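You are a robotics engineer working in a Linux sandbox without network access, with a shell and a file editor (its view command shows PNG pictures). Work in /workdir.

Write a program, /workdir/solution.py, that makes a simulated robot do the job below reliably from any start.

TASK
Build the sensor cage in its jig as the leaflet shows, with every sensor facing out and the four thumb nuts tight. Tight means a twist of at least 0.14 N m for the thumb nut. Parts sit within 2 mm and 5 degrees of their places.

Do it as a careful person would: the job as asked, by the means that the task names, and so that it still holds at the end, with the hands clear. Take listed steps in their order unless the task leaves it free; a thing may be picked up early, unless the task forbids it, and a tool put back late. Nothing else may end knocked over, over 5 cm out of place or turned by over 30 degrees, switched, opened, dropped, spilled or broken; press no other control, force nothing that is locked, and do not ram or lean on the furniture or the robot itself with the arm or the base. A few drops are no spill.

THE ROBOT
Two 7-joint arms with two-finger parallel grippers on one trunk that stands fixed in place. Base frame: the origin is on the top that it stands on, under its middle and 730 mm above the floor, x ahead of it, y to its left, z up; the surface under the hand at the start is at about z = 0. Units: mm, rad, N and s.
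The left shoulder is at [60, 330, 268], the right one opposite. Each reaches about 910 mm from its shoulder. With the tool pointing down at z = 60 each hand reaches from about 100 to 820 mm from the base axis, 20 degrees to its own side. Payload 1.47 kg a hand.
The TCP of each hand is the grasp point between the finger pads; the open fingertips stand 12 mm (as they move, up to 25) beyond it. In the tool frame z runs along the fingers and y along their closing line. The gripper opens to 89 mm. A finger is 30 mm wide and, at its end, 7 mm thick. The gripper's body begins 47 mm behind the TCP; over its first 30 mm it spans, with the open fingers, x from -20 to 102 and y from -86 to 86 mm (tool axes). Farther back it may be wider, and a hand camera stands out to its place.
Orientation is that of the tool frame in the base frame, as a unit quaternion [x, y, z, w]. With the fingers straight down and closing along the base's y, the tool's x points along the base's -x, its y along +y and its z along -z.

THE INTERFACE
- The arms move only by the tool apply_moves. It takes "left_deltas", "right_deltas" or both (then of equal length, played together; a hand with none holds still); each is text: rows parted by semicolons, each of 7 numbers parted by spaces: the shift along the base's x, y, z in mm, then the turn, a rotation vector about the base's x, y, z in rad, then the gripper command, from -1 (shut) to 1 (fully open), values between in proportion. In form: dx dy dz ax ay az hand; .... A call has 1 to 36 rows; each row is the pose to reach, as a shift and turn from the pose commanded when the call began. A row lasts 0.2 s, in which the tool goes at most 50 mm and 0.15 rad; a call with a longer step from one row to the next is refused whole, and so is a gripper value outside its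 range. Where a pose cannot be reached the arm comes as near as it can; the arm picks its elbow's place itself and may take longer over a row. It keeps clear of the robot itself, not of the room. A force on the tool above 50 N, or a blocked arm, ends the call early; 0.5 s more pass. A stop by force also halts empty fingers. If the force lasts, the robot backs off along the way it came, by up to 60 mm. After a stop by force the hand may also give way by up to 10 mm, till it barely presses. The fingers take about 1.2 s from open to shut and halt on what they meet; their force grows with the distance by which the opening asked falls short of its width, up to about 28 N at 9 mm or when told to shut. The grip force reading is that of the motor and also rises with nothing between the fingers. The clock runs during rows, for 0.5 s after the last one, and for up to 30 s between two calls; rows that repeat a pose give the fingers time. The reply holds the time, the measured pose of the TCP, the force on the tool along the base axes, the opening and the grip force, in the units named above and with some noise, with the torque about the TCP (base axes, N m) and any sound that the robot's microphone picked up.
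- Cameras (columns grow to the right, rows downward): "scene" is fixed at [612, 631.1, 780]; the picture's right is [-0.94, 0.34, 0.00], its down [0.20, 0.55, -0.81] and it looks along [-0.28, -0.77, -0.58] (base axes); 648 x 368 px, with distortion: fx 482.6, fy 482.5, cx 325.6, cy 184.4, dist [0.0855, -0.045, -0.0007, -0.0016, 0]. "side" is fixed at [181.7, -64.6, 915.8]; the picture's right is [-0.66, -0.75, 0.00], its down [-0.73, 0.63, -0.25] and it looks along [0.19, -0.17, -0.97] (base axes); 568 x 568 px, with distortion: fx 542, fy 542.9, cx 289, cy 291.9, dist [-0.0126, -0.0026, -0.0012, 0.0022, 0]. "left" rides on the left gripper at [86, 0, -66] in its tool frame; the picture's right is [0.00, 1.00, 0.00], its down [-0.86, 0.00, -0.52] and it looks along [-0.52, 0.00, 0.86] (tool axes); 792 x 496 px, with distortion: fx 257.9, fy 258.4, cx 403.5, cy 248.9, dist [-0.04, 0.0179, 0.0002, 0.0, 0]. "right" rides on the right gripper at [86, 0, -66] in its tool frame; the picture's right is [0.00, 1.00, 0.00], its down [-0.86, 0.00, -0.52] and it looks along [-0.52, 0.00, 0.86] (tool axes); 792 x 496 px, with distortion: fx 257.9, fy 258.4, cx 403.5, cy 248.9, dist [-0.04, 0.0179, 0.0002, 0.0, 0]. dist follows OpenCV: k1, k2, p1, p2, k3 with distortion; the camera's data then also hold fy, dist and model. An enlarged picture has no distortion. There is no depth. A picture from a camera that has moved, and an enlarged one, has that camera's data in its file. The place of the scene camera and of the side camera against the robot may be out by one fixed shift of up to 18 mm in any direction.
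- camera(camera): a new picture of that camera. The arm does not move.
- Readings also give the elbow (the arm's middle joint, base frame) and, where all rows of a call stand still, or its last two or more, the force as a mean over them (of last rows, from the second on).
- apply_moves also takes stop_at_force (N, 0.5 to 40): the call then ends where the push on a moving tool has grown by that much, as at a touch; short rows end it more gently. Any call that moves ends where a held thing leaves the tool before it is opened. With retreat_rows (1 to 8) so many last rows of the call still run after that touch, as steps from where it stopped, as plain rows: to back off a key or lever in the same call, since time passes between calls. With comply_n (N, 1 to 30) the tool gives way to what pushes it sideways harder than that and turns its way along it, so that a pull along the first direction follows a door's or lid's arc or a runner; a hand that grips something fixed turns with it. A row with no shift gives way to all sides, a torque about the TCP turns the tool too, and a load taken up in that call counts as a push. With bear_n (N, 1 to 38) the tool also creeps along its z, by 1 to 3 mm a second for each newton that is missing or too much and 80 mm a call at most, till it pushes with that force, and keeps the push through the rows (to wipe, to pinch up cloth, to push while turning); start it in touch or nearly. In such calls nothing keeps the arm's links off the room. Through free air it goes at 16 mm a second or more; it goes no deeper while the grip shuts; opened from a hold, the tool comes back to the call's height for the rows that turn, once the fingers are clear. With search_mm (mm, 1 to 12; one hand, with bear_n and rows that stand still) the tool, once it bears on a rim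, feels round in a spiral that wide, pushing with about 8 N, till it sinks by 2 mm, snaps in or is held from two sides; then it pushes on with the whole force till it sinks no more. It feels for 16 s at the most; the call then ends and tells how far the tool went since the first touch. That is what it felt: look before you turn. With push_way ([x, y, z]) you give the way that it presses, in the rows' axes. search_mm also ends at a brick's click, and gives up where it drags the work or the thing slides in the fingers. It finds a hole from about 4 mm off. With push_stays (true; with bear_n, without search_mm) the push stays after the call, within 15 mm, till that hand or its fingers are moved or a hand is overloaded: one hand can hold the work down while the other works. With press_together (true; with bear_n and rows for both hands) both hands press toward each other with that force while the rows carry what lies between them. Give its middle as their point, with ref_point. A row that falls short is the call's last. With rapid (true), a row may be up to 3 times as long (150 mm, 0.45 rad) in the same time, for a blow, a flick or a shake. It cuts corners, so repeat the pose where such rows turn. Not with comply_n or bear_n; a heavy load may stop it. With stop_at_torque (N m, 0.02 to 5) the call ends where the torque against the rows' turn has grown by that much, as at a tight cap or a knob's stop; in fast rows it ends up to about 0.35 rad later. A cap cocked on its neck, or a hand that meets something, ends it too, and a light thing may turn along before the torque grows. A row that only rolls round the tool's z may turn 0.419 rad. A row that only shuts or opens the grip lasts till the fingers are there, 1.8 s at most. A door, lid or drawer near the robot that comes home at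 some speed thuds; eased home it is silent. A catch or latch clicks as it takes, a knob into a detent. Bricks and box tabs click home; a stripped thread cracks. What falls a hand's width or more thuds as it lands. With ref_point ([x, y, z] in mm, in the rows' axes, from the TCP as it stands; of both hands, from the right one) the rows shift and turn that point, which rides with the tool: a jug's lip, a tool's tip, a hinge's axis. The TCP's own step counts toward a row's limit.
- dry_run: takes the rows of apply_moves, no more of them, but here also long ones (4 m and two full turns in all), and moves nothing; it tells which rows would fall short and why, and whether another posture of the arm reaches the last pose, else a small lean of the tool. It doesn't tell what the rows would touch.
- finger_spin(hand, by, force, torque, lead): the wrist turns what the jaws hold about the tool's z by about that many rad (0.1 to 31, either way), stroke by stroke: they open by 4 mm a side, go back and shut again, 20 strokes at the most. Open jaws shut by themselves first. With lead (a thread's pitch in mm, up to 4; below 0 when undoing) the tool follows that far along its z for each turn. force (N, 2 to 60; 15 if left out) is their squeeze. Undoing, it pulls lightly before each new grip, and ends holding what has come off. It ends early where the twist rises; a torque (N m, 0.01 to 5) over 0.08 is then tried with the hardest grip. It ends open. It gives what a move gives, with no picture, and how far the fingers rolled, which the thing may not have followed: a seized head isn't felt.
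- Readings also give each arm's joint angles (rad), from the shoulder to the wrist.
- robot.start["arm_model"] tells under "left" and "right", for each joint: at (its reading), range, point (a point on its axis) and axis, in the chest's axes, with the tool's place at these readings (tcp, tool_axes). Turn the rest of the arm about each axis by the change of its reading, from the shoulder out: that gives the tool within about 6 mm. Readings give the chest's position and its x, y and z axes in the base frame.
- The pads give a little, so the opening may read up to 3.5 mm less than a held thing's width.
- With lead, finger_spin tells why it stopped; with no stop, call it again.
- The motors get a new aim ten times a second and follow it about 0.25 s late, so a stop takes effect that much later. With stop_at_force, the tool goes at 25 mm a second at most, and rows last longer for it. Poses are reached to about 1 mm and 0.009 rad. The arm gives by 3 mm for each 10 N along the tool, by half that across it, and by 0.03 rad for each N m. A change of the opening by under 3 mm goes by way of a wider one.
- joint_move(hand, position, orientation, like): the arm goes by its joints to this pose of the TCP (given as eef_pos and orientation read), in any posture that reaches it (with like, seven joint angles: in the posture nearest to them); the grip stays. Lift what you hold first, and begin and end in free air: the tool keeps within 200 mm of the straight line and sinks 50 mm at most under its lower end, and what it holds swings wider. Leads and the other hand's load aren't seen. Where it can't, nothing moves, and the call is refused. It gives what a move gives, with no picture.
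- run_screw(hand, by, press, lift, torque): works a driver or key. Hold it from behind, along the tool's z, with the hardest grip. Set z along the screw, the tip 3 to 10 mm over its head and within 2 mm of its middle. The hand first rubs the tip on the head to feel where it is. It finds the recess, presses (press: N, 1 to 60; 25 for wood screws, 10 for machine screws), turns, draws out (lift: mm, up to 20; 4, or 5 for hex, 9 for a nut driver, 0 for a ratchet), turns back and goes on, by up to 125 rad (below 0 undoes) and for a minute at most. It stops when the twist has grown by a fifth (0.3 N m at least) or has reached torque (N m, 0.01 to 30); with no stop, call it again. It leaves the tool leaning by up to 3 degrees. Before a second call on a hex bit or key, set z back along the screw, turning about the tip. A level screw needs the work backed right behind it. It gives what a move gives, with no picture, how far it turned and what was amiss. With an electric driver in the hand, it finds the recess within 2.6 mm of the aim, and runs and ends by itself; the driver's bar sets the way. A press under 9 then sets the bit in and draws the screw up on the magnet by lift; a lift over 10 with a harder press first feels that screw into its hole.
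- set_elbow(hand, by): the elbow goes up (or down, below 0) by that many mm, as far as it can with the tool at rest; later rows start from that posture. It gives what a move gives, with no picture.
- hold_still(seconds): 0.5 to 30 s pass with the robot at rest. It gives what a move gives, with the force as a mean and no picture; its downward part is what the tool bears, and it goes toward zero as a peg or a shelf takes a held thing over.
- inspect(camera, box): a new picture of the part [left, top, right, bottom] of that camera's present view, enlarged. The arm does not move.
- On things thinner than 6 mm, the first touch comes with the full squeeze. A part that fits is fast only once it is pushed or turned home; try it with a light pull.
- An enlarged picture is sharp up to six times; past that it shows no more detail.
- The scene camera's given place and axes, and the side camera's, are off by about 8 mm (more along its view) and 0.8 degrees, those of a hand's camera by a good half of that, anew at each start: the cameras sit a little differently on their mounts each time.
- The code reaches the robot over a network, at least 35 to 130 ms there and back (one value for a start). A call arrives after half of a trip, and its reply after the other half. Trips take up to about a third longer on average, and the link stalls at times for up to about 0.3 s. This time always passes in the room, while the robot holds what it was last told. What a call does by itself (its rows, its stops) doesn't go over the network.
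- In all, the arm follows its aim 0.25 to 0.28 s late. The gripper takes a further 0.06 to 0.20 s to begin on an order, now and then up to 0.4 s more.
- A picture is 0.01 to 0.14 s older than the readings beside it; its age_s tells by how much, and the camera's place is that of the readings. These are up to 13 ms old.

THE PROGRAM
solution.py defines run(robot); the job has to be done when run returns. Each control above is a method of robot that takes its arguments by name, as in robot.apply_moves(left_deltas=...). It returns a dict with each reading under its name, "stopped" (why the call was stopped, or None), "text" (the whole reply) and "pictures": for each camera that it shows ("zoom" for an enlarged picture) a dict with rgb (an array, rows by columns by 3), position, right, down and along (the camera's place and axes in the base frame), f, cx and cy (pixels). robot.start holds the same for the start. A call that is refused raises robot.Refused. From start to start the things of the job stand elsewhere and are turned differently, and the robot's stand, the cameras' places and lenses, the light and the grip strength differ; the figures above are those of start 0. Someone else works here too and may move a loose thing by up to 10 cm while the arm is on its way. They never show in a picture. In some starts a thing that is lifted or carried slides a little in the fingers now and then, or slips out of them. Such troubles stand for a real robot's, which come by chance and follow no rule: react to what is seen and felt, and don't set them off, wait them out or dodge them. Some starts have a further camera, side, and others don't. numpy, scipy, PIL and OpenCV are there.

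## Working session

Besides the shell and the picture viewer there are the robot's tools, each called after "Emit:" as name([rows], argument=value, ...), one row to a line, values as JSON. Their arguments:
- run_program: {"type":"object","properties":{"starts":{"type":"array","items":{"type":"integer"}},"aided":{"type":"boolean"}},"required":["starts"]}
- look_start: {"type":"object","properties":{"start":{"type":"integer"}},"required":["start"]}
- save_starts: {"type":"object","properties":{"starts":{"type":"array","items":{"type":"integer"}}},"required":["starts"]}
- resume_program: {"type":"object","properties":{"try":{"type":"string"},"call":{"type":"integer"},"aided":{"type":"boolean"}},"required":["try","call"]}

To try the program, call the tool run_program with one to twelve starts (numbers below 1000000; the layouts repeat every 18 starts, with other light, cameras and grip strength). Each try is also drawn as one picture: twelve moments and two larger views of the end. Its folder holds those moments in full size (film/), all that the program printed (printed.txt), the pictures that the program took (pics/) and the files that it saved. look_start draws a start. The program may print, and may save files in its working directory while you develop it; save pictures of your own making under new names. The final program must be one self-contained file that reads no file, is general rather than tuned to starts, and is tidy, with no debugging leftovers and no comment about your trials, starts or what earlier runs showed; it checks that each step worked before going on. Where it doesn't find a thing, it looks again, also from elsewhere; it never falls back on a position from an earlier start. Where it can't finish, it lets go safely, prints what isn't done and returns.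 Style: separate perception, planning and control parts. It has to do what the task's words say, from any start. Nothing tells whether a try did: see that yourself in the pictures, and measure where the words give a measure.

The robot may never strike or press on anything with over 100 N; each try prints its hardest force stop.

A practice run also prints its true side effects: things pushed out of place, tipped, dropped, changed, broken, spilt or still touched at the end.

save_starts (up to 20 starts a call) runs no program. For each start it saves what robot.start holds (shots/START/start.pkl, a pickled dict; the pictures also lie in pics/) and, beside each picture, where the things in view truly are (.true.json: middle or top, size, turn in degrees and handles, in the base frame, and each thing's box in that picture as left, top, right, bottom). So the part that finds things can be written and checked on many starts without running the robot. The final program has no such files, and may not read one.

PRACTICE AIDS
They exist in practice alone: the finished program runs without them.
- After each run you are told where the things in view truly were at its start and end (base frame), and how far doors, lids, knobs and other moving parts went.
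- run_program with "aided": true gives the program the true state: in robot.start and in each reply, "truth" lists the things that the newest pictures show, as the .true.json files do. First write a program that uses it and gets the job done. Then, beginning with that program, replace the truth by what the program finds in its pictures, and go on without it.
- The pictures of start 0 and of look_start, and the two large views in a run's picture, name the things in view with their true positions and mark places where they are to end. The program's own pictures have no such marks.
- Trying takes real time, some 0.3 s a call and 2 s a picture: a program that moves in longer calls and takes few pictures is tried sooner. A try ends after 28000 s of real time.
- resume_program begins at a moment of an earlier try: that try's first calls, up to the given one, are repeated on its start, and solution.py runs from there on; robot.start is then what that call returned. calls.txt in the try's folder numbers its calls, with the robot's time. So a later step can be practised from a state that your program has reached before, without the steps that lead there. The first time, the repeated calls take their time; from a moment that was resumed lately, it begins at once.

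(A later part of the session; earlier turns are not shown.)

```bash
cd /workdir && ls && ls dev dev/src && wc -l dev/src/*.py && cat dev/build.sh && cat dev/src/a_geometry.py dev/src/b_parts.py
```

```text
__pycache__
dev
pics
runs
shots
solution.py
start0
dev:
base.py
base2.py
build.sh
cal008.pkl
dbg.py
fake.py
fitjig.py
lg
lib.py
m.py
m_left.png
m_right.png
m_scene.png
m_side.png
mont.py
src
t1.py
t10.py
t11.py
t2.py
t3.py
t4.py
t5.py
t6.py
t7.py
t8.py
t9.py
truth.py
v.png
v1.png
vis.py
x1.py
x2.py
x3.py
x_jig.npy

dev/src:
a_geometry.py
b_parts.py
c_perception.py
d_search.py
e_kinds.py
f_kinematics.py
g_planner.py
h_control.py
i_task.py
  196 dev/src/a_geometry.py
  102 dev/src/b_parts.py
  222 dev/src/c_perception.py
  195 dev/src/d_search.py
  123 dev/src/e_kinds.py
  110 dev/src/f_kinematics.py
   98 dev/src/g_planner.py
   84 dev/src/h_control.py
  270 dev/src/i_task.py
 1400 total
#!/bin/bash
# usage: build.sh [extra files]
cd /workdir/dev; cat src/[a-z]_*.py "$@" > /workdir/solution.py; python -m py_compile /workdir/solution.py
"""Builds the sensor cage in its jig: posts, sensor panels, slip ring panel, thumb nuts.

Lengths are in mm, angles in rad, forces in N; poses are 4 x 4 matrices in the base frame.
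"""
import functools
import itertools
import math
from typing import NamedTuple

import cv2
import numpy as np
from scipy import ndimage
from scipy.optimize import least_squares
from scipy.spatial.transform import Rotation

QUARTER = math.pi / 2


class Trouble(Exception):
    """A step did not work out."""


# ======================================================================================
# Geometry
# ======================================================================================

def pose(position=(0, 0, 0), rotvec=(0, 0, 0)):
    T = np.eye(4)
    T[:3, :3] = cv2.Rodrigues(np.array(rotvec, float))[0]
    T[:3, 3] = position
    return T


def upright(x, y, z=0.0, yaw=0.0):
    return pose((x, y, z), (0, 0, yaw))


def inverse(T):
    Q = np.eye(4)
    Q[:3, :3] = T[:3, :3].T
    Q[:3, 3] = -T[:3, :3].T @ T[:3, 3]
    return Q


def apply(T, points):
    return np.asarray(points, float) @ T[:3, :3].T + T[:3, 3]


def raised(T, height):
    return pose((0, 0, height)) @ T


def rotvec_of(R):
    return Rotation.from_matrix(R[:3, :3]).as_rotvec()


def yaw_of(T):
    return math.atan2(T[1, 0], T[0, 0])


def tilt_of(T):
    return math.acos(min(1.0, abs(T[2, 2])))


def wrap(angle, period=2 * math.pi):
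    return (angle + period / 2) % period - period / 2


def unit(v):
    return v / (np.linalg.norm(v, axis=-1, keepdims=True) + 1e-12)


def first(items):
    return items[0]


def gap(A, B):
    """Distance between two poses as seen from above."""
    return float(np.linalg.norm(A[:2, 3] - B[:2, 3]))


# How a solid looks. OPEN is the background, HIDES a thing that only covers others.
OPEN, DARK, LIGHT, HIDES = range(4)


class Solid:
    """A convex body spanned by two rings of corners."""

    def __init__(self, lower, upper, tone=LIGHT):
        lower, upper = np.asarray(lower, float), np.asarray(upper, float)
        self.lower, self.upper, self.tone = lower, upper, tone
        lower_next, upper_next = np.roll(lower, -1, 0), np.roll(upper, -1, 0)
        pairs = ((lower, lower_next), (upper, upper_next), (lower, upper))
        self.edges = np.concatenate([np.stack(pair, 1) for pair in pairs])
        self.centre = (lower.mean(0) + upper.mean(0)) / 2
        self.radius = np.linalg.norm(np.vstack([lower, upper]) - self.centre, axis=1).max()
        normals = unit(np.vstack([np.cross(upper_next - lower, lower_next - upper),
                                  np.cross(lower, lower_next).sum(0),
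                                  np.cross(upper, upper_next).sum(0)]))
        on_faces = np.vstack([lower, lower[:1], upper[:1]])
        self.normals = normals * np.sign(((on_faces - self.centre) * normals).sum(1))[:, None]
        self.offsets = (self.normals * on_faces).sum(1)

    def moved(self, T, tone=None):
        return Solid(apply(T, self.lower), apply(T, self.upper), tone or self.tone)

    def distance(self, points):
        return (points @ self.normals.T - self.offsets).max(-1)

    def hit(self, eye, rays):
        """How far each ray from the eye goes before it meets this body."""
        depth = np.full(len(rays), np.inf)
        towards = self.centre - eye
        near = np.flatnonzero(towards @ towards - (rays @ towards) ** 2 <= self.radius ** 2)
        slope = rays[near] @ self.normals.T
        slope[np.abs(slope) < 1e-9] = 1e-9
        t = (self.offsets - self.normals @ eye) / slope
        enter = np.where(slope < 0, t, -np.inf).max(1)
        leave = np.where(slope > 0, t, np.inf).min(1)
        depth[near] = np.where((enter < leave) & (enter > 0), enter, np.inf)
        return depth


def prism(corners, z0, z1, tone=LIGHT):
    return Solid([(x, y, z0) for x, y in corners], [(x, y, z1) for x, y in corners], tone)


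def box(x0, x1, y0, y1, z0, z1, tone=LIGHT):
    return prism([(x0, y0), (x1, y0), (x1, y1), (x0, y1)], z0, z1, tone)


def circle(radius, x=0.0, y=0.0, sides=24):
    angles = np.arange(sides) * 2 * math.pi / sides
    return np.c_[x + radius * np.cos(angles), y + radius * np.sin(angles)]


def cone(x, y, z0, z1, r0, r1, tone=LIGHT, sides=24):
    return Solid(np.c_[circle(r0, x, y, sides), np.full(sides, z0)],
                 np.c_[circle(r1, x, y, sides), np.full(sides, z1)], tone)


def band(inner, outer, z0, z1, tone=LIGHT):
    """The ring between two polygons with equally many corners, in convex pieces."""
    return [prism([inner[k - 1], outer[k - 1], outer[k], inner[k]], z0, z1, tone)
            for k in range(len(inner))]


def placed(solids, T, tone=None):
    return [solid.moved(T, tone) for solid in solids]


def fourfold(solids):
    return [solid for k in range(4) for solid in placed(solids, upright(0, 0, 0, k * QUARTER))]


class Shape:
    """Solids, with points spread along their edges."""

    def __init__(self, solids, spacing):
        self.solids = solids
        edges = np.concatenate([solid.edges for solid in solids if solid.tone != HIDES])
        spans = edges[:, 1] - edges[:, 0]
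        counts = np.maximum(1, np.round(np.linalg.norm(spans, axis=1) / spacing)).astype(int)
        edge = np.repeat(np.arange(len(edges)), counts)
        share = np.concatenate([(np.arange(n) + 0.5) / n for n in counts])
        self.points = edges[edge, 0] + spans[edge] * share[:, None]
        self.tangents = unit(spans[edge])

    def outline(self, at, eye, others=()):
        """The edge points where the eye sees the tone change, with the shape at the pose `at`.

        Gives their numbers, the way across each edge in the shape's frame, and the sign with
        which the brightness changes that way (0 where that is not known).
        """
        own_eye = apply(inverse(at), eye)
        tones = np.array([solid.tone for solid in (*self.solids, *others)] + [OPEN])

        def look(points):
            """The tone seen towards each point, and how far behind the point it lies."""
            rays = unit(points - own_eye)
            depths = np.array([solid.hit(own_eye, rays) for solid in self.solids]
                              + [solid.hit(eye, rays @ at[:3, :3].T) for solid in others]
                              + [np.full(len(rays), 1e6)])
            tone, behind = tones[depths.argmin(0)], depths.min(0) - np.linalg.norm(points - own_eye, axis=1)
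            return np.where((tone == HIDES) & (behind > 3), OPEN, tone), behind

        across = unit(np.cross(self.tangents, self.points - own_eye))
        before, behind_before = look(self.points - 0.01 * across)
        after, behind_after = look(self.points + 0.01 * across)
        in_front = np.minimum(behind_before, behind_after) > -0.3
        seen = np.flatnonzero(in_front & (before != after) & (before != HIDES) & (after != HIDES))
        points, step = self.points[seen], 0.5 * across[seen]
        seen = seen[(look(points - step)[0] == before[seen]) & (look(points + step)[0] == after[seen])]
        return seen, across[seen], (before[seen] == DARK) * 1 - (after[seen] == DARK) * 1


# ======================================================================================
# The parts and the hand. A part's origin is in the middle of its underside.
# ======================================================================================

BOLT_AT = 44.0          # from the middle of the jig, along both of its axes
SOCKET_FLOOR = 10.5     # heights above the bench
SOCKET_TOP = 15.5
BOLT_TOP = 95.7
BOARD_TOP = 8.0
RACK_FLOOR = 6.0
RACK_TOP = 20.0
RACK_PITCH = 36.0
POST_WIDTH, POST_HEIGHT = 15.0, 76.0
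PANEL_WIDTH, PANEL_HEIGHT, PANEL_THICKNESS = 78.6, 70.0, 2.0
LID_WIDTH, LID_THICKNESS = 106.0, 2.0      # the lid is the slip ring panel
HUB_WIDTH, HUB_TOP, LID_HEIGHT = 22.0, 30.0, 34.5
NUT_WIDTH, NUT_HEIGHT = 19.3, 12.0
THREAD_PITCH = 0.8


def jig_solids():
    z = SOCKET_FLOOR
    section = [(7.9, z), (10.85, z), (10.85, z + 4.15), (9.9, z + 4.9), (7.9, z + 4.0)]
    wall = Solid([(u, -u, h) for u, h in section], [(u, u, h) for u, h in section], DARK)
    bolt = [cone(0, 0, z, BOLT_TOP - 1, 2.45, 2.45, sides=16),
            cone(0, 0, BOLT_TOP - 1, BOLT_TOP, 2.45, 1.45, sides=16)]
    return fourfold(placed(fourfold([wall]) + bolt, upright(BOLT_AT, BOLT_AT)))


def post_solids():
    """Four legs about a core; the slots between them and the bore look darker."""
    def leg(half, z):
        return [(x, y, z) for x, y in ((1.35, 1.35), (half, 1.35), (half, half - 0.4), (half - 0.4, half), (1.35, half))]

    half, top = POST_WIDTH / 2, POST_HEIGHT
    quarter = [Solid(leg(half - 0.4, 0), leg(half, 0.4)), Solid(leg(half, 0.4), leg(half, top - 0.4)),
               Solid(leg(half, top - 0.4), leg(half - 0.4, top)),
               box(half - 0.2, half + 0.02, -1.35, 1.35, 3, top - 3, DARK)]
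    bore = [cone(0, 0, z - 0.02, z + 0.02, 2.75, 2.75, DARK, 16) for z in (0, top)]
    return fourfold(quarter) + [box(-4.05, 4.05, -4.05, 4.05, 0, top)] + bore


def panel_solids():
    """The plate spans x and z. Room is left for the sensor on either face."""
    w, h, t = PANEL_WIDTH / 2, PANEL_HEIGHT / 2, PANEL_THICKNESS / 2
    flat = []
    for u, v in itertools.product((-1, 1), repeat=2):
        for corners in ([(0, h - 7.5), (w, h - 7.5), (w, h - 2.3), (w - 2.3, h), (0, h)],
                        [(w - 8, 0), (w, 0), (w, h - 7), (w - 8, h - 7)],
                        [(14.7, 8.5), (w - 6, h - 8.6), (w - 9.6, h - 5), (11.5, 12)],
                        [(0, 0), (14.7, 0), (14.7, 8.5), (11.5, 12), (0, 12)]):
            flat.append(prism(np.array(corners) * (u, v), -t, t))
    flat.append(box(-12.6, 12.6, -8.8, 8.8, -t - 5, t + 5, HIDES))
    return placed(flat, pose((0, 0, h), (QUARTER, 0, 0)))


def lid_solids():
    w, t = LID_WIDTH / 2, LID_THICKNESS
    hole = circle(3.1, BOLT_AT, BOLT_AT, 16)
    ways = hole - BOLT_AT
    pad = BOLT_AT + (w - BOLT_AT) * ways / np.abs(ways).max(1, keepdims=True)
    spoke = prism([(11, 13), (13, 11), (36, 34), (34, 36)], 0, t)
    quarter = [box(41, w, -35.1, 35.1, 0, t), spoke, *band(hole, pad, 0, t)]
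    return fourfold(quarter) + [cone(0, 0, t, 4.5, 22, 22, DARK, 36),
                                cone(0, 0, 4.5, HUB_TOP, HUB_WIDTH / 2, HUB_WIDTH / 2, DARK),
                                cone(0, 0, HUB_TOP, LID_HEIGHT, 3.9, 3.9, LIGHT, 16)]


def nut_solids():
    return [cone(0, 0, 0, 3, 5.5, 5.5), cone(0, 0, 3, NUT_HEIGHT, NUT_WIDTH / 2, NUT_WIDTH / 2)]


JIG = Shape(jig_solids(), 2.0)
POST = Shape(post_solids(), 1.2)
PANEL = Shape(panel_solids(), 2.0)
LID = Shape(lid_solids(), 2.5)
NUT = Shape(nut_solids(), 1.2)

FINGER_REACH = 25.0     # from the TCP to the fingertips at narrow openings
CAMERA_ON_TOOL = np.array([[0, -0.8562, -0.5166, 86.3],
                           [1, 0, 0, 0],
                           [0, -0.5166, 0.8562, -66.6],
                           [0, 0, 0, 1]])


def finger_solids(opening, tone=HIDES):
    """Pads, finger backs and knuckles in the tool frame."""
    half = opening / 2
    tip = math.sqrt(55 ** 2 - (half - 9) ** 2) - 30
    finger = [box(-15.5, 15.5, half, half + 7.5, tip - 48, tip, tone),
              box(-9, 9, half, half + 12, tip - 50, tip - 8, tone),
              Solid([(x, y, tip - 40) for x, y in ((-16, half), (16, half), (16, half + 19), (-16, half + 19))],
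                    [(x, y, -75) for x, y in ((-16, 0), (16, 0), (16, half + 58), (-16, half + 58))], tone)]
    return finger + placed(finger, upright(0, 0, 0, math.pi))


def palm_solids():
    """Gripper body, hand camera and wrist in the tool frame."""
    return [box(-22, 22, -52, 52, -80, -47), cone(0, 0, -160, -77, 54, 54, sides=8),
            box(60, 102, -22, 22, -110, -47), cone(0, 0, -290, -160, 46, 46, sides=8)]
```

```bash
cd /workdir && cat dev/src/c_perception.py
```

```text
# ======================================================================================
# Perception: pictures, and fitting shapes to the edges in them
# ======================================================================================

class View:
    """A picture from the hand camera. `mount` corrects the camera pose that came with it."""

    def __init__(self, picture, opening, mount):
        self.rgb = np.ascontiguousarray(picture['rgb'])
        self.size = np.array(self.rgb.shape[1::-1])
        self.focal = np.array([picture['f'], picture.get('fy', picture['f'])])
        self.centre = np.array([picture['cx'], picture['cy']])
        self.distortion = picture.get('dist')
        u, _, vt = np.linalg.svd(np.column_stack([picture[k] for k in ('right', 'down', 'along')]))
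        self.given = pose(picture['position'])
        self.given[:3, :3] = u @ vt
        self.tool = self.given @ inverse(CAMERA_ON_TOOL)
        self.fingers = placed(finger_solids(opening), self.tool)
        self.mount = mount
        self.tones = cv2.GaussianBlur(np.sqrt(self.rgb.astype(np.float32) + 8), (0, 0), 0.7)

    @property
    def camera(self):
        return self.given @ self.mount

    def pixels(self, points):
        """Where points given in the camera's frame appear."""
        xy = points[..., :2] / np.maximum(points[..., 2:], 1e-3)
        if self.distortion is not None:
            k1, k2, p1, p2, k3 = self.distortion
            x, y = xy[..., 0], xy[..., 1]
            r2 = np.minimum(x * x + y * y, 5.0)
            gain = 1 + r2 * (k1 + r2 * (k2 + r2 * k3))
            xy = np.stack([x * gain + 2 * p1 * x * y + p2 * (r2 + 2 * x * x),
                           y * gain + p1 * (r2 + 2 * y * y) + 2 * p2 * x * y], -1)
        return xy * self.focal + self.centre

    def project(self, points):
        return self.pixels(apply(inverse(self.camera), points))

    def open_to_view(self):
        """Mask of the pixels that the hand itself does not cover."""
        mask = np.ones(self.rgb.shape[:2], np.uint8)
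        for solid in self.fingers + placed(palm_solids()[:1], self.tool):
            corners = self.project(solid.edges[:, 0])
            cv2.fillConvexPoly(mask, cv2.convexHull(np.clip(corners, -9e3, 9e3).astype(np.int32)), 0)
        return cv2.erode(mask, np.ones((15, 15), np.uint8))


class Eye:
    """The camera on a hand."""

    def __init__(self, robot, hand):
        self.robot, self.hand, self.mount = robot, hand, np.eye(4)
        self.lens = View(robot.start['pictures'][hand.name], hand.opening, self.mount)

    def wide(self):
        picture = self.robot.camera(camera=self.hand.name)['pictures'][self.hand.name]
        return View(picture, self.hand.opening, self.mount)

    def close(self, points):
        """An enlarged picture that takes in these points."""
        pixels = self.lens.pixels(apply(inverse(self.hand.pose @ CAMERA_ON_TOOL @ self.mount), points))
        size = self.lens.size
        low, high = np.clip(pixels.min(0), 0, size), np.clip(pixels.max(0), 0, size)
        half = size * np.clip(((high - low) / size).max(), 1 / 5, 1) / 2
        middle = np.clip((low + high) / 2, half, size - half)
        frame = [int(v) for v in (*(middle - half), *(middle + half))]
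        picture = self.robot.inspect(camera=self.hand.name, box=frame)['pictures']['zoom']
        return View(picture, self.hand.opening, self.mount)


def sample(image, pixels, border=cv2.BORDER_REPLICATE):
    pixels = pixels.astype(np.float32)
    return cv2.remap(image, pixels[..., 0], pixels[..., 1], cv2.INTER_LINEAR, borderMode=border)


class EdgeMatch:
    """For each outline point of a shape, the best edge in a view within `reach` mm."""

    def __init__(self, view, shape, at, camera, reach, scenery):
        seen, across, sign = shape.outline(at, camera[:3, 3], [*view.fingers, *scenery])
        in_camera = inverse(camera) @ at
        points = apply(in_camera, shape.points[seen])
        pixels = view.pixels(points)
        inside = (points[:, 2] > 10) & (pixels > 4).all(1) & (pixels < view.size - 5).all(1)
        seen, across, sign, pixels = seen[inside], across[inside], sign[inside], pixels[inside]
        self.view, self.points = view, shape.points[seen]

        def shift(way):
            return (view.pixels(apply(in_camera, self.points + 0.1 * way)) - pixels) * 10

        along = unit(shift(shape.tangents[seen]))
        normals = np.c_[-along[:, 1], along[:, 0]]
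        per_mm = (shift(across) * normals).sum(1)
        self.normals, self.per_mm = normals * np.sign(per_mm)[:, None], np.abs(per_mm) + 1e-6
        self.found, self.weights = pixels, np.zeros(len(seen))
        if len(seen):
            self._scan(along, sign, np.maximum(reach * self.per_mm, 2.0)[:, None])

    def _scan(self, along, sign, span):
        count = int(min(span.max(), 90)) + 2
        steps = np.arange(-count, count + 1)
        lines = self.found[:, None] + steps[:, None] * self.normals[:, None]
        profile = sum(sample(self.view.tones, lines + k * along[:, None]) for k in (-2, 0, 2)) / 3
        slope = (profile[:, 2:] - profile[:, :-2]) / 2
        slope = np.where(sign[:, None] != 0, sign[:, None] * slope.mean(2), np.sqrt((slope ** 2).mean(2)))
        steps, middle = steps[2:-2], slope[:, 1:-1]
        peaks = (middle >= slope[:, :-2]) & (middle > slope[:, 2:]) & (np.abs(steps) <= span)
        merit = np.where(peaks, middle, 0) * np.exp(-0.7 * (steps / span) ** 2)
        row, best = np.arange(len(merit)), merit.argmax(1)
        a, b, c = (slope[row, best + k] for k in range(3))
        offsets = steps[best] + np.clip(0.5 * (a - c) / np.minimum(a - 2 * b + c, -1e-6), -0.5, 0.5)
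        self.found = self.found + offsets[:, None] * self.normals
        self.weights = np.where(merit[row, best] > 0, np.clip((b - 0.06) / 0.25, 0, 1), 0)

    def misfit(self, at, camera):
        """Distances in mm between the outline and the edges found."""
        pixels = self.view.pixels(apply(inverse(camera) @ at, self.points))
        return ((pixels - self.found) * self.normals).sum(1) / self.per_mm


def adjust(views, shape, poses, spread, reaches, scenery=()):
    """Finds the values for which the shape lies on its edges.

    poses(values, view) gives the poses of the shape and of the camera. The values start at
    zero, and `spread` tells how far each is expected to be off. Gives them, and the share
    of the outline that lies on an edge in the end.
    """
    spread = np.asarray(spread, float)
    values, free = np.zeros(len(spread)), np.flatnonzero(spread)
    support = 0.0
    for reach in reaches:
        matches = [EdgeMatch(view, shape, *poses(values, view), reach, scenery) for view in views]

        def misfit(trial):
            return np.concatenate([match.misfit(*poses(trial, match.view)) for match in matches])

        strength = np.concatenate([match.weights for match in matches])
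        if len(strength) < 12:
            return values, 0.0
        errors = misfit(values)
        jacobian = np.column_stack([misfit(values + 1e-3 * np.diag(spread)[k]) - errors for k in free]) * 1e3
        scale, step = max(reach / 3, 0.1), np.zeros(len(free))
        for _ in range(8):
            weights = strength / (1 + ((errors + jacobian @ step) / scale) ** 2) ** 2 / (0.3 + 2 * scale) ** 2
            step = -np.linalg.solve(jacobian.T @ (jacobian * weights[:, None]) + np.eye(len(free)),
                                    jacobian.T @ (weights * errors) + values[free] / spread[free])
        values[free] += step * spread[free]
        tolerance = np.maximum(0.3, 0.8 / np.concatenate([match.per_mm for match in matches]))
        support = float(np.mean((strength > 0.1) & (np.abs(errors + jacobian @ step) < tolerance)))
    return values, support


def fit(views, shape, guess, spread, reaches, scenery=(), frame=None):
    """The pose of a part near `guess`, and the share of its outline that bears it out.

    `spread` is for shifts along and turns about the axes of `frame`, or else the part's own.
    """
    frame = guess if frame is None else frame

    def moved(values):
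        return frame @ pose(values[:3], values[3:]) @ inverse(frame) @ guess

    values, support = adjust(views, shape, lambda values, view: (moved(values), view.camera),
                             spread, reaches, scenery)
    return moved(values), support


def scan(views, shape, guesses, radius, step, scenery=()):
    """Slides each guess over the bench; gives the pose whose outline meets the most contrast."""
    ticks = np.arange(-radius, radius + step / 2, step)
    shifts = np.array([(x, y, 0) for x in ticks for y in ticks])

    def evidence(view, guess):
        seen, across, sign = shape.outline(guess, view.camera[:3, 3], [*view.fingers, *scenery])
        seen, across, sign = (values[::len(seen) // 120 + 1] for values in (seen, across, sign))
        if not len(seen):
            return np.zeros((len(shifts), 1))

        def change(way):
            ends = [apply(guess, shape.points[seen] + k * step * way) + shifts[:, None] for k in (-0.7, 0.7)]
            before, after = (sample(view.tones, view.project(end)) for end in ends)
            return after - before

        over, along = change(across), np.abs(change(shape.tangents[seen])).mean(2)
        over = np.where(sign != 0, sign * over.mean(2), np.abs(over).mean(2))
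        return np.clip(over, -1, 1) - np.clip(along, 0, 1)

    scores = np.array([np.hstack([evidence(view, guess) for view in views]).mean(1) for guess in guesses])
    guess, shift = np.unravel_index(scores.argmax(), scores.shape)
    return pose(shifts[shift]) @ guesses[guess]


def calibrate(views, jig, mount, reaches, sightings=()):
    """Refines the pose of the jig and the camera's mount together.

    Sightings, the jig as each view alone shows it, first bring both roughly into line.
    """
    spread = np.array([6, 6, 0.03] + [5] * 3 + [0.01] * 3)

    def split(values):
        return jig @ upright(values[0], values[1], 0, values[2]), mount @ pose(values[3:6], values[6:])

    def poses(values, view):
        new_jig, new_mount = split(values)
        return new_jig, view.given @ new_mount

    def disagreement(values):
        sockets = np.c_[rectangle(BOLT_AT, BOLT_AT), np.full(4, SOCKET_FLOOR + 2.5)]
        errors = [values / spread]
        for view, sighting in zip(views, sightings):
            at, camera = poses(values, view)
            errors += list(view.pixels(apply(inverse(camera) @ at, sockets)) - view.project(apply(sighting, sockets)))
        return np.concatenate(errors)

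    if sightings:
        jig, mount = split(least_squares(disagreement, np.zeros(9), x_scale=spread, loss='soft_l1').x)
    values, support = adjust(views, JIG, poses, spread, reaches)
    return *split(values), support
```

```bash
cd /workdir && cat dev/src/d_search.py dev/src/e_kinds.py
```

```text
# ======================================================================================
# Perception: searching the bench
# ======================================================================================

class TopView:
    """Views redrawn on level planes over a piece of the bench; rows run along y."""

    def __init__(self, views, low, high, cell):
        self.views, self.low, self.cell = views, np.array(low, float), cell
        self.x, self.y = np.meshgrid(np.arange(low[0], high[0], cell), np.arange(low[1], high[1], cell))
        self.masks = [view.open_to_view().astype(np.float32) for view in views]

    def layers(self, height, feature):
        """Per view: feature(picture redrawn at that height), and how much it counts there."""
        points = np.dstack([self.x, self.y, np.full(self.x.shape, height)])
        for view, mask in zip(self.views, self.masks):
            local = apply(inverse(view.camera), points)
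            pixels = view.pixels(local)
            steepness = (view.camera[2, 3] - height) / np.linalg.norm(local, axis=2)
            weight = sample(mask, pixels, cv2.BORDER_CONSTANT) * (local[..., 2] > 20) * steepness ** 2
            weight = cv2.erode(weight.astype(np.float32), np.ones((5, 5), np.uint8))
            yield feature(sample(view.rgb, pixels).astype(np.float32)), weight

    def mean(self, height, feature):
        total, count = 0.0, 0.05
        for values, weight in self.layers(height, feature):
            total, count = total + values * weight, count + weight
        return total / count

    def stencil(self, polygons, yaw, radius):
        """A kernel that averages over polygons (even-odd rule) turned by yaw."""
        half, fine = math.ceil(radius / self.cell), 4
        image = np.zeros(((2 * half + 1) * fine,) * 2, np.uint8)
        turn = upright(0, 0, 0, yaw)[:2, :2]
        cv2.fillPoly(image, [np.round(((np.asarray(p) @ turn.T / self.cell + half + 0.5) * fine - 0.5) * 16)
                             .astype(np.int32) for p in polygons], 1, shift=4)
        kernel = cv2.resize(image.astype(np.float32), (2 * half + 1,) * 2, interpolation=cv2.INTER_AREA)
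        return kernel / kernel.sum()

    def average(self, image, polygons, yaw=0.0):
        radius = max(np.linalg.norm(polygon, axis=1).max() for polygon in polygons)
        return cv2.filter2D(image, -1, self.stencil(polygons, yaw, radius))

    def shifted(self, image, offset):
        """The image as found `offset` mm away from each cell."""
        move = np.c_[np.eye(2), -np.asarray(offset[:2]) / self.cell]
        return cv2.warpAffine(image, move, image.shape[::-1])

    def along_edges(self, field, segments, yaw):
        """How well a field of edge directions follows line segments turned by yaw, -1 to 1."""
        segments = np.asarray(segments, float) @ upright(0, 0, 0, yaw)[:2, :2].T / self.cell
        half = math.ceil(np.abs(segments).max()) + 3
        kernel, total = np.zeros((2 * half + 1,) * 2, np.complex64), 0
        for start, end in segments:
            way = complex(*(end - start))
            count = math.ceil(abs(way) * 3)
            cells = np.round(np.linspace(start, end, count) + half).astype(int)
            np.add.at(kernel, (cells[:, 1], cells[:, 0]), -(way / abs(way)) ** 2)
            total += count
        parts = [cv2.filter2D(np.ascontiguousarray(part(field)), -1, np.ascontiguousarray(part(kernel)))
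                 for part in (np.real, np.imag)]
        return sum(parts) / total

    def peaks(self, score_at, yaws, count, apart):
        """The best (score, x, y, yaw) of score_at(yaw), at least `apart` mm from each other."""
        best, best_yaw = np.full(self.x.shape, -np.inf), np.zeros(self.x.shape)
        for yaw in yaws:
            score = score_at(yaw)
            best_yaw[score > best] = yaw
            best = np.maximum(best, score)
        found = []
        for _ in range(count):
            at = np.unravel_index(best.argmax(), best.shape)
            found.append((float(best[at]), self.x[at], self.y[at], best_yaw[at]))
            best[np.hypot(self.x - self.x[at], self.y - self.y[at]) < apart] = -np.inf
        return found


def rectangle(half_x, half_y):
    return np.array([(-half_x, -half_y), (half_x, -half_y), (half_x, half_y), (-half_x, half_y)])


def sides_of(polygon):
    return [(polygon[k - 1], polygon[k]) for k in range(len(polygon))]


def brightness(rgb):
    return np.log(rgb.mean(2) + 10)


def yellowness(rgb):
    r, g, b = rgb.transpose(2, 0, 1)
    return np.clip((np.minimum(r, 1.3 * g) - b - 2 * np.maximum(0, g - r)) / (np.maximum(r, g) + 15), 0, 0.5) * 2


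def hue(rgb):
    logs = np.log(cv2.blur(rgb, (3, 3)) + 8)
    return logs - logs.mean(2, keepdims=True)


def edge_field(rgb):
    """Edge directions as complex numbers of doubled angle, their strength levelled off."""
    image = cv2.GaussianBlur(np.log(rgb + 15), (0, 0), 0.6)
    slope = cv2.Sobel(image, -1, 1, 0, scale=1 / 8) + 1j * cv2.Sobel(image, -1, 0, 1, scale=1 / 8)
    field = (slope ** 2).mean(2)
    return (field / (np.abs(field) + 0.03 ** 2)).astype(np.complex64)


def turns(period, step):
    return np.arange(0, period - 1e-6, math.radians(step))


def free_room(top, jig):
    """For each cell, how far all round it there is nothing but the bare bench."""
    layers = list(top.layers(0, hue))
    round_jig = np.abs(np.hypot(top.x - jig[0, 3], top.y - jig[1, 3]) - 160) < 50
    colour = np.median(np.vstack([hues[round_jig & (weight > 0.2)] for hues, weight in layers]), 0)
    bare = [(np.linalg.norm(hues - colour, axis=2) < 0.45 * np.linalg.norm(colour)) & (weight > 0.05)
            for hues, weight in layers]
    return ndimage.distance_transform_edt(np.sum(bare, 0) > 1) * top.cell


def search_jig(top):
    """Four dark square frames on a light ground."""
    image = top.mean(SOCKET_FLOOR + 2.5, lambda rgb: brightness(rgb) - cv2.blur(brightness(rgb), (31, 31)))

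    def score_at(yaw):
        frame = top.average(image, [rectangle(11, 11), rectangle(7.5, 7.5)], yaw)
        inside = top.average(image, [rectangle(6, 6)], yaw)
        around = top.average(image, [rectangle(17, 17), rectangle(13, 13)], yaw)
        socket = np.minimum(inside + 0.1, around) - frame
        corners = apply(upright(0, 0, 0, yaw), np.c_[rectangle(BOLT_AT, BOLT_AT), np.zeros(4)])
        return np.min([top.shifted(socket, corner) for corner in corners], 0)

    return top.peaks(score_at, turns(QUARTER, 3), 2, 30)


def sight_jig(views, around, radius):
    """(view, pose of the jig) for the views that agree on where it is, the clearest first."""
    found = [(*peak, view) for view in views
             for peak in search_jig(TopView([view], around[:2] - radius, around[:2] + radius, 1.5)) if peak[0] > 0.1]
    groups = [[peak for peak in found if math.hypot(peak[1] - x, peak[2] - y) < 25] for _, x, y, _, _ in found]
    group = max(groups, key=lambda group: sum(peak[0] for peak in group), default=[])
    return [(view, upright(x, y, 0, wrap(yaw, QUARTER))) for _, x, y, yaw, view in sorted(group, key=lambda peak: -peak[0])]


def search_posts(top, count):
    """Slim things that each view shows darker than what lies to both sides, at every height."""
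    cells = np.dstack([top.x - top.low[0], top.y - top.low[1]]) / top.cell
    scores = []
    for height in np.linspace(BOARD_TOP + 8, BOARD_TOP + POST_HEIGHT - 6, 4):
        total, weights = 0.0, 0.05
        for view, (image, weight) in zip(top.views, top.layers(height, lambda rgb: cv2.blur(brightness(rgb), (3, 3)))):
            across = unit(np.dstack([view.camera[1, 3] - top.y, top.x - view.camera[0, 3]])) / top.cell
            a, b, c, d = (sample(image, cells + k * across) for k in (-14, -5, 5, 14))
            ridge = np.clip((np.minimum(a, d) - np.maximum(b, c)) / 0.6, 0, 1)
            dark = np.clip((cv2.blur(image, (41, 41)) - np.maximum(b, c)) / 0.6, 0, 1)
            total, weights = total + weight * (0.7 * ridge + 0.3 * dark), weights + weight
        scores.append(total / weights)
    score = (np.min(scores, 0) + np.mean(scores, 0)) / 2
    return top.peaks(lambda yaw: score, [0], count, 30)


def search_lid(top, count):
    """A square frame around a dark disc."""
    field = top.mean(LID_THICKNESS, edge_field)
    image = top.mean(4, lambda rgb: brightness(rgb) - cv2.blur(brightness(rgb), (61, 61)))
    disc = top.average(image, [circle(36), circle(27)]) - top.average(image, [circle(20), circle(8)])
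    lines = sides_of(rectangle(LID_WIDTH / 2, LID_WIDTH / 2)) + sides_of(rectangle(41, 41)) + sides_of(circle(22))
    return top.peaks(lambda yaw: top.along_edges(field, lines, yaw) * np.clip(disc * 2, 0, 1),
                     turns(QUARTER, 2), count, 40)


def search_rack(top, count):
    """A plate with four rails that run along its x axis."""
    low, high = top.mean(RACK_FLOOR - 2, edge_field), top.mean(RACK_FLOOR + PANEL_HEIGHT, edge_field)
    places = (np.arange(4) - 1.5) * RACK_PITCH
    plate = sides_of(rectangle(52, 70))
    tops = [((-38, y), (38, y)) for y in places]
    return top.peaks(lambda yaw: (top.along_edges(low, plate, yaw) + top.along_edges(high, tops, yaw)) / 2,
                     turns(math.pi, 2), count, 40)


def search_nuts(top, count):
    """Round yellow things, on the bench or on a board."""
    scores = []
    for foot in (0, BOARD_TOP):
        yellow = top.mean(foot + NUT_HEIGHT * 0.7, yellowness)
        blob = top.average(yellow, [circle(9), circle(3)]) - top.average(yellow, [circle(20), circle(14)])
        rim = top.along_edges(top.mean(foot + NUT_HEIGHT, edge_field), sides_of(circle(NUT_WIDTH / 2)), 0)
        scores.append(np.sqrt(np.clip(blob, 0, 1)) * rim)
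    score = np.max(scores, 0)
    return top.peaks(lambda yaw: score, [0], count, 15)


# ======================================================================================
# The kinds of parts: how each is recognised, where it is held and where it belongs
# ======================================================================================

def corners(jig, height):
    return [jig @ upright(0, 0, 0, k * QUARTER) @ upright(BOLT_AT, BOLT_AT, height) for k in range(4)]


class Kind:
    sides = 4           # ways to hold a part, and ways in which it fits its seat
    leans = (0.0,)
    look_turn = 0.7     # the camera swings this far to both sides of a part to locate it
    slack = 12          # how far a guess may be off
    spread = (3, 3, 4, 0.02, 0.02, 0.1)

    def bounds(self, part, margin=0.0):
        points = self.shape.points
        low, high = points.min(0) - margin, points.max(0) + margin
        return apply(part, list(itertools.product(*zip(low, high))))

    def variants(self, guess):
        return [guess]

    def grasps(self, part):
        """(cost, pose of the tool) for each way to hold the part."""
        return [(3 * lean, part @ tool_at((0, 0, self.grip_height + FINGER_REACH + 17 * lean), side, lean))
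                for lean in self.leans for side in np.arange(self.sides) * 2 * math.pi / self.sides]

    def seatings(self, seat):
        return [seat @ upright(0, 0, 0, k * QUARTER) for k in range(4)]


class Post(Kind):
    name, shape, thickness, opening = 'corner post', POST, POST_WIDTH, 28
    grip_height = POST_HEIGHT - 30
    entry = BOLT_TOP - SOCKET_FLOOR
    stand_in = [box(-7.4, 7.4, -7.4, 7.4, 0, POST_HEIGHT, DARK)]

    def guesses(self, top):
        return [upright(x, y, BOARD_TOP) for score, x, y, _ in search_posts(top, 8) if score > 0.25]

    def variants(self, guess):
        return [guess @ upright(0, 0, 0, yaw) for yaw in turns(QUARTER, 15)]

    def seats(self, jig):
        return corners(jig, SOCKET_FLOOR)


class Panel(Kind):
    """Once its sensor has been found, a panel's y axis points to that side."""

    name, shape, thickness, opening = 'sensor panel', PANEL, PANEL_THICKNESS, 16
    sides, look_turn, slack = 2, 1.1, 12
    spread = (2, 2, 1, 0.04, 0.01, 0.04)
    grip_height = PANEL_HEIGHT - 17
    entry = SOCKET_FLOOR + POST_HEIGHT - SOCKET_TOP
    stand_in = [box(-39.3, 39.3, -1, 1, 0, PANEL_HEIGHT, HIDES)]

    def guesses(self, top):
        _, x, y, yaw = search_rack(top, 1)[0]
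        return [upright(x, y, RACK_FLOOR, yaw) @ upright(0, (k - 1.5) * RACK_PITCH) for k in range(4)]

    def variants(self, guess):
        return [guess @ pose(rotvec=(tilt, 0, yaw)) for tilt in (-0.035, 0, 0.035) for yaw in (-0.03, 0.03)]

    def seats(self, jig):
        return [jig @ upright(0, 0, 0, k * QUARTER) @ upright(0, BOLT_AT, SOCKET_TOP) for k in range(4)]

    def seatings(self, seat):
        return [seat]


class Lid(Kind):
    name, shape, thickness, opening = 'slip ring panel', LID, HUB_WIDTH, 38
    sides, leans, slack = 16, (0.0, 0.3), 8
    spread = (3, 3, 2, 0.02, 0.02, 0.05)
    grip_height = 8.0
    entry = BOLT_TOP - SOCKET_FLOOR - POST_HEIGHT
    stand_in = [box(-53, 53, -53, 53, 0, LID_THICKNESS, HIDES), cone(0, 0, 2, LID_HEIGHT, 11, 11, HIDES, 8)]

    def guesses(self, top):
        return [upright(x, y, 0, yaw) for score, x, y, yaw in search_lid(top, 2) if score > 0.15]

    def variants(self, guess):
        return [guess @ upright(0, 0, 0, yaw) for yaw in (-0.04, 0, 0.04)]

    def seats(self, jig):
        return [raised(jig, SOCKET_FLOOR + POST_HEIGHT)]


class Nut(Kind):
    name, shape, thickness, opening = 'thumb nut', NUT, NUT_WIDTH, 29
    sides, leans, slack = 16, (0.0, 0.25, 0.45), 7
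    spread = (3, 3, 4, 0.06, 0.06, 0)
    grip_height = 2.5
    entry = BOLT_TOP - SOCKET_FLOOR - POST_HEIGHT - LID_THICKNESS
    stand_in = [cone(0, 0, 0, NUT_HEIGHT, 9.6, 9.6, HIDES, 8)]

    def guesses(self, top):
        return [upright(x, y) for score, x, y, _ in search_nuts(top, 8) if score > 0.25]

    def variants(self, guess):
        return [upright(*guess[:2, 3], foot) for foot in (0, BOARD_TOP)]

    def seats(self, jig):
        return corners(jig, SOCKET_FLOOR + POST_HEIGHT + LID_THICKNESS)

    def seatings(self, seat):
        return [seat @ upright(0, 0, 0, yaw) for yaw in turns(2 * math.pi, 22.5)]


def sensor_evidence(views, panel):
    """Above zero where the middle of the panel's +y face is more speckled than that of the other."""
    x, z = np.meshgrid(np.arange(-11, 11, 0.3), np.arange(-6, 6, 0.6) + PANEL_HEIGHT / 2)
    total = 0.0
    for view in views:
        face = np.sign(apply(inverse(panel), view.camera[:3, 3])[1])
        points = apply(panel, np.dstack([x, np.full(x.shape, 2.0 * face), z]))
        patch = brightness(sample(view.rgb, view.project(points)).astype(np.float32))
        total += face * np.abs(patch - cv2.blur(patch, (15, 1))).mean()
    return total
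```

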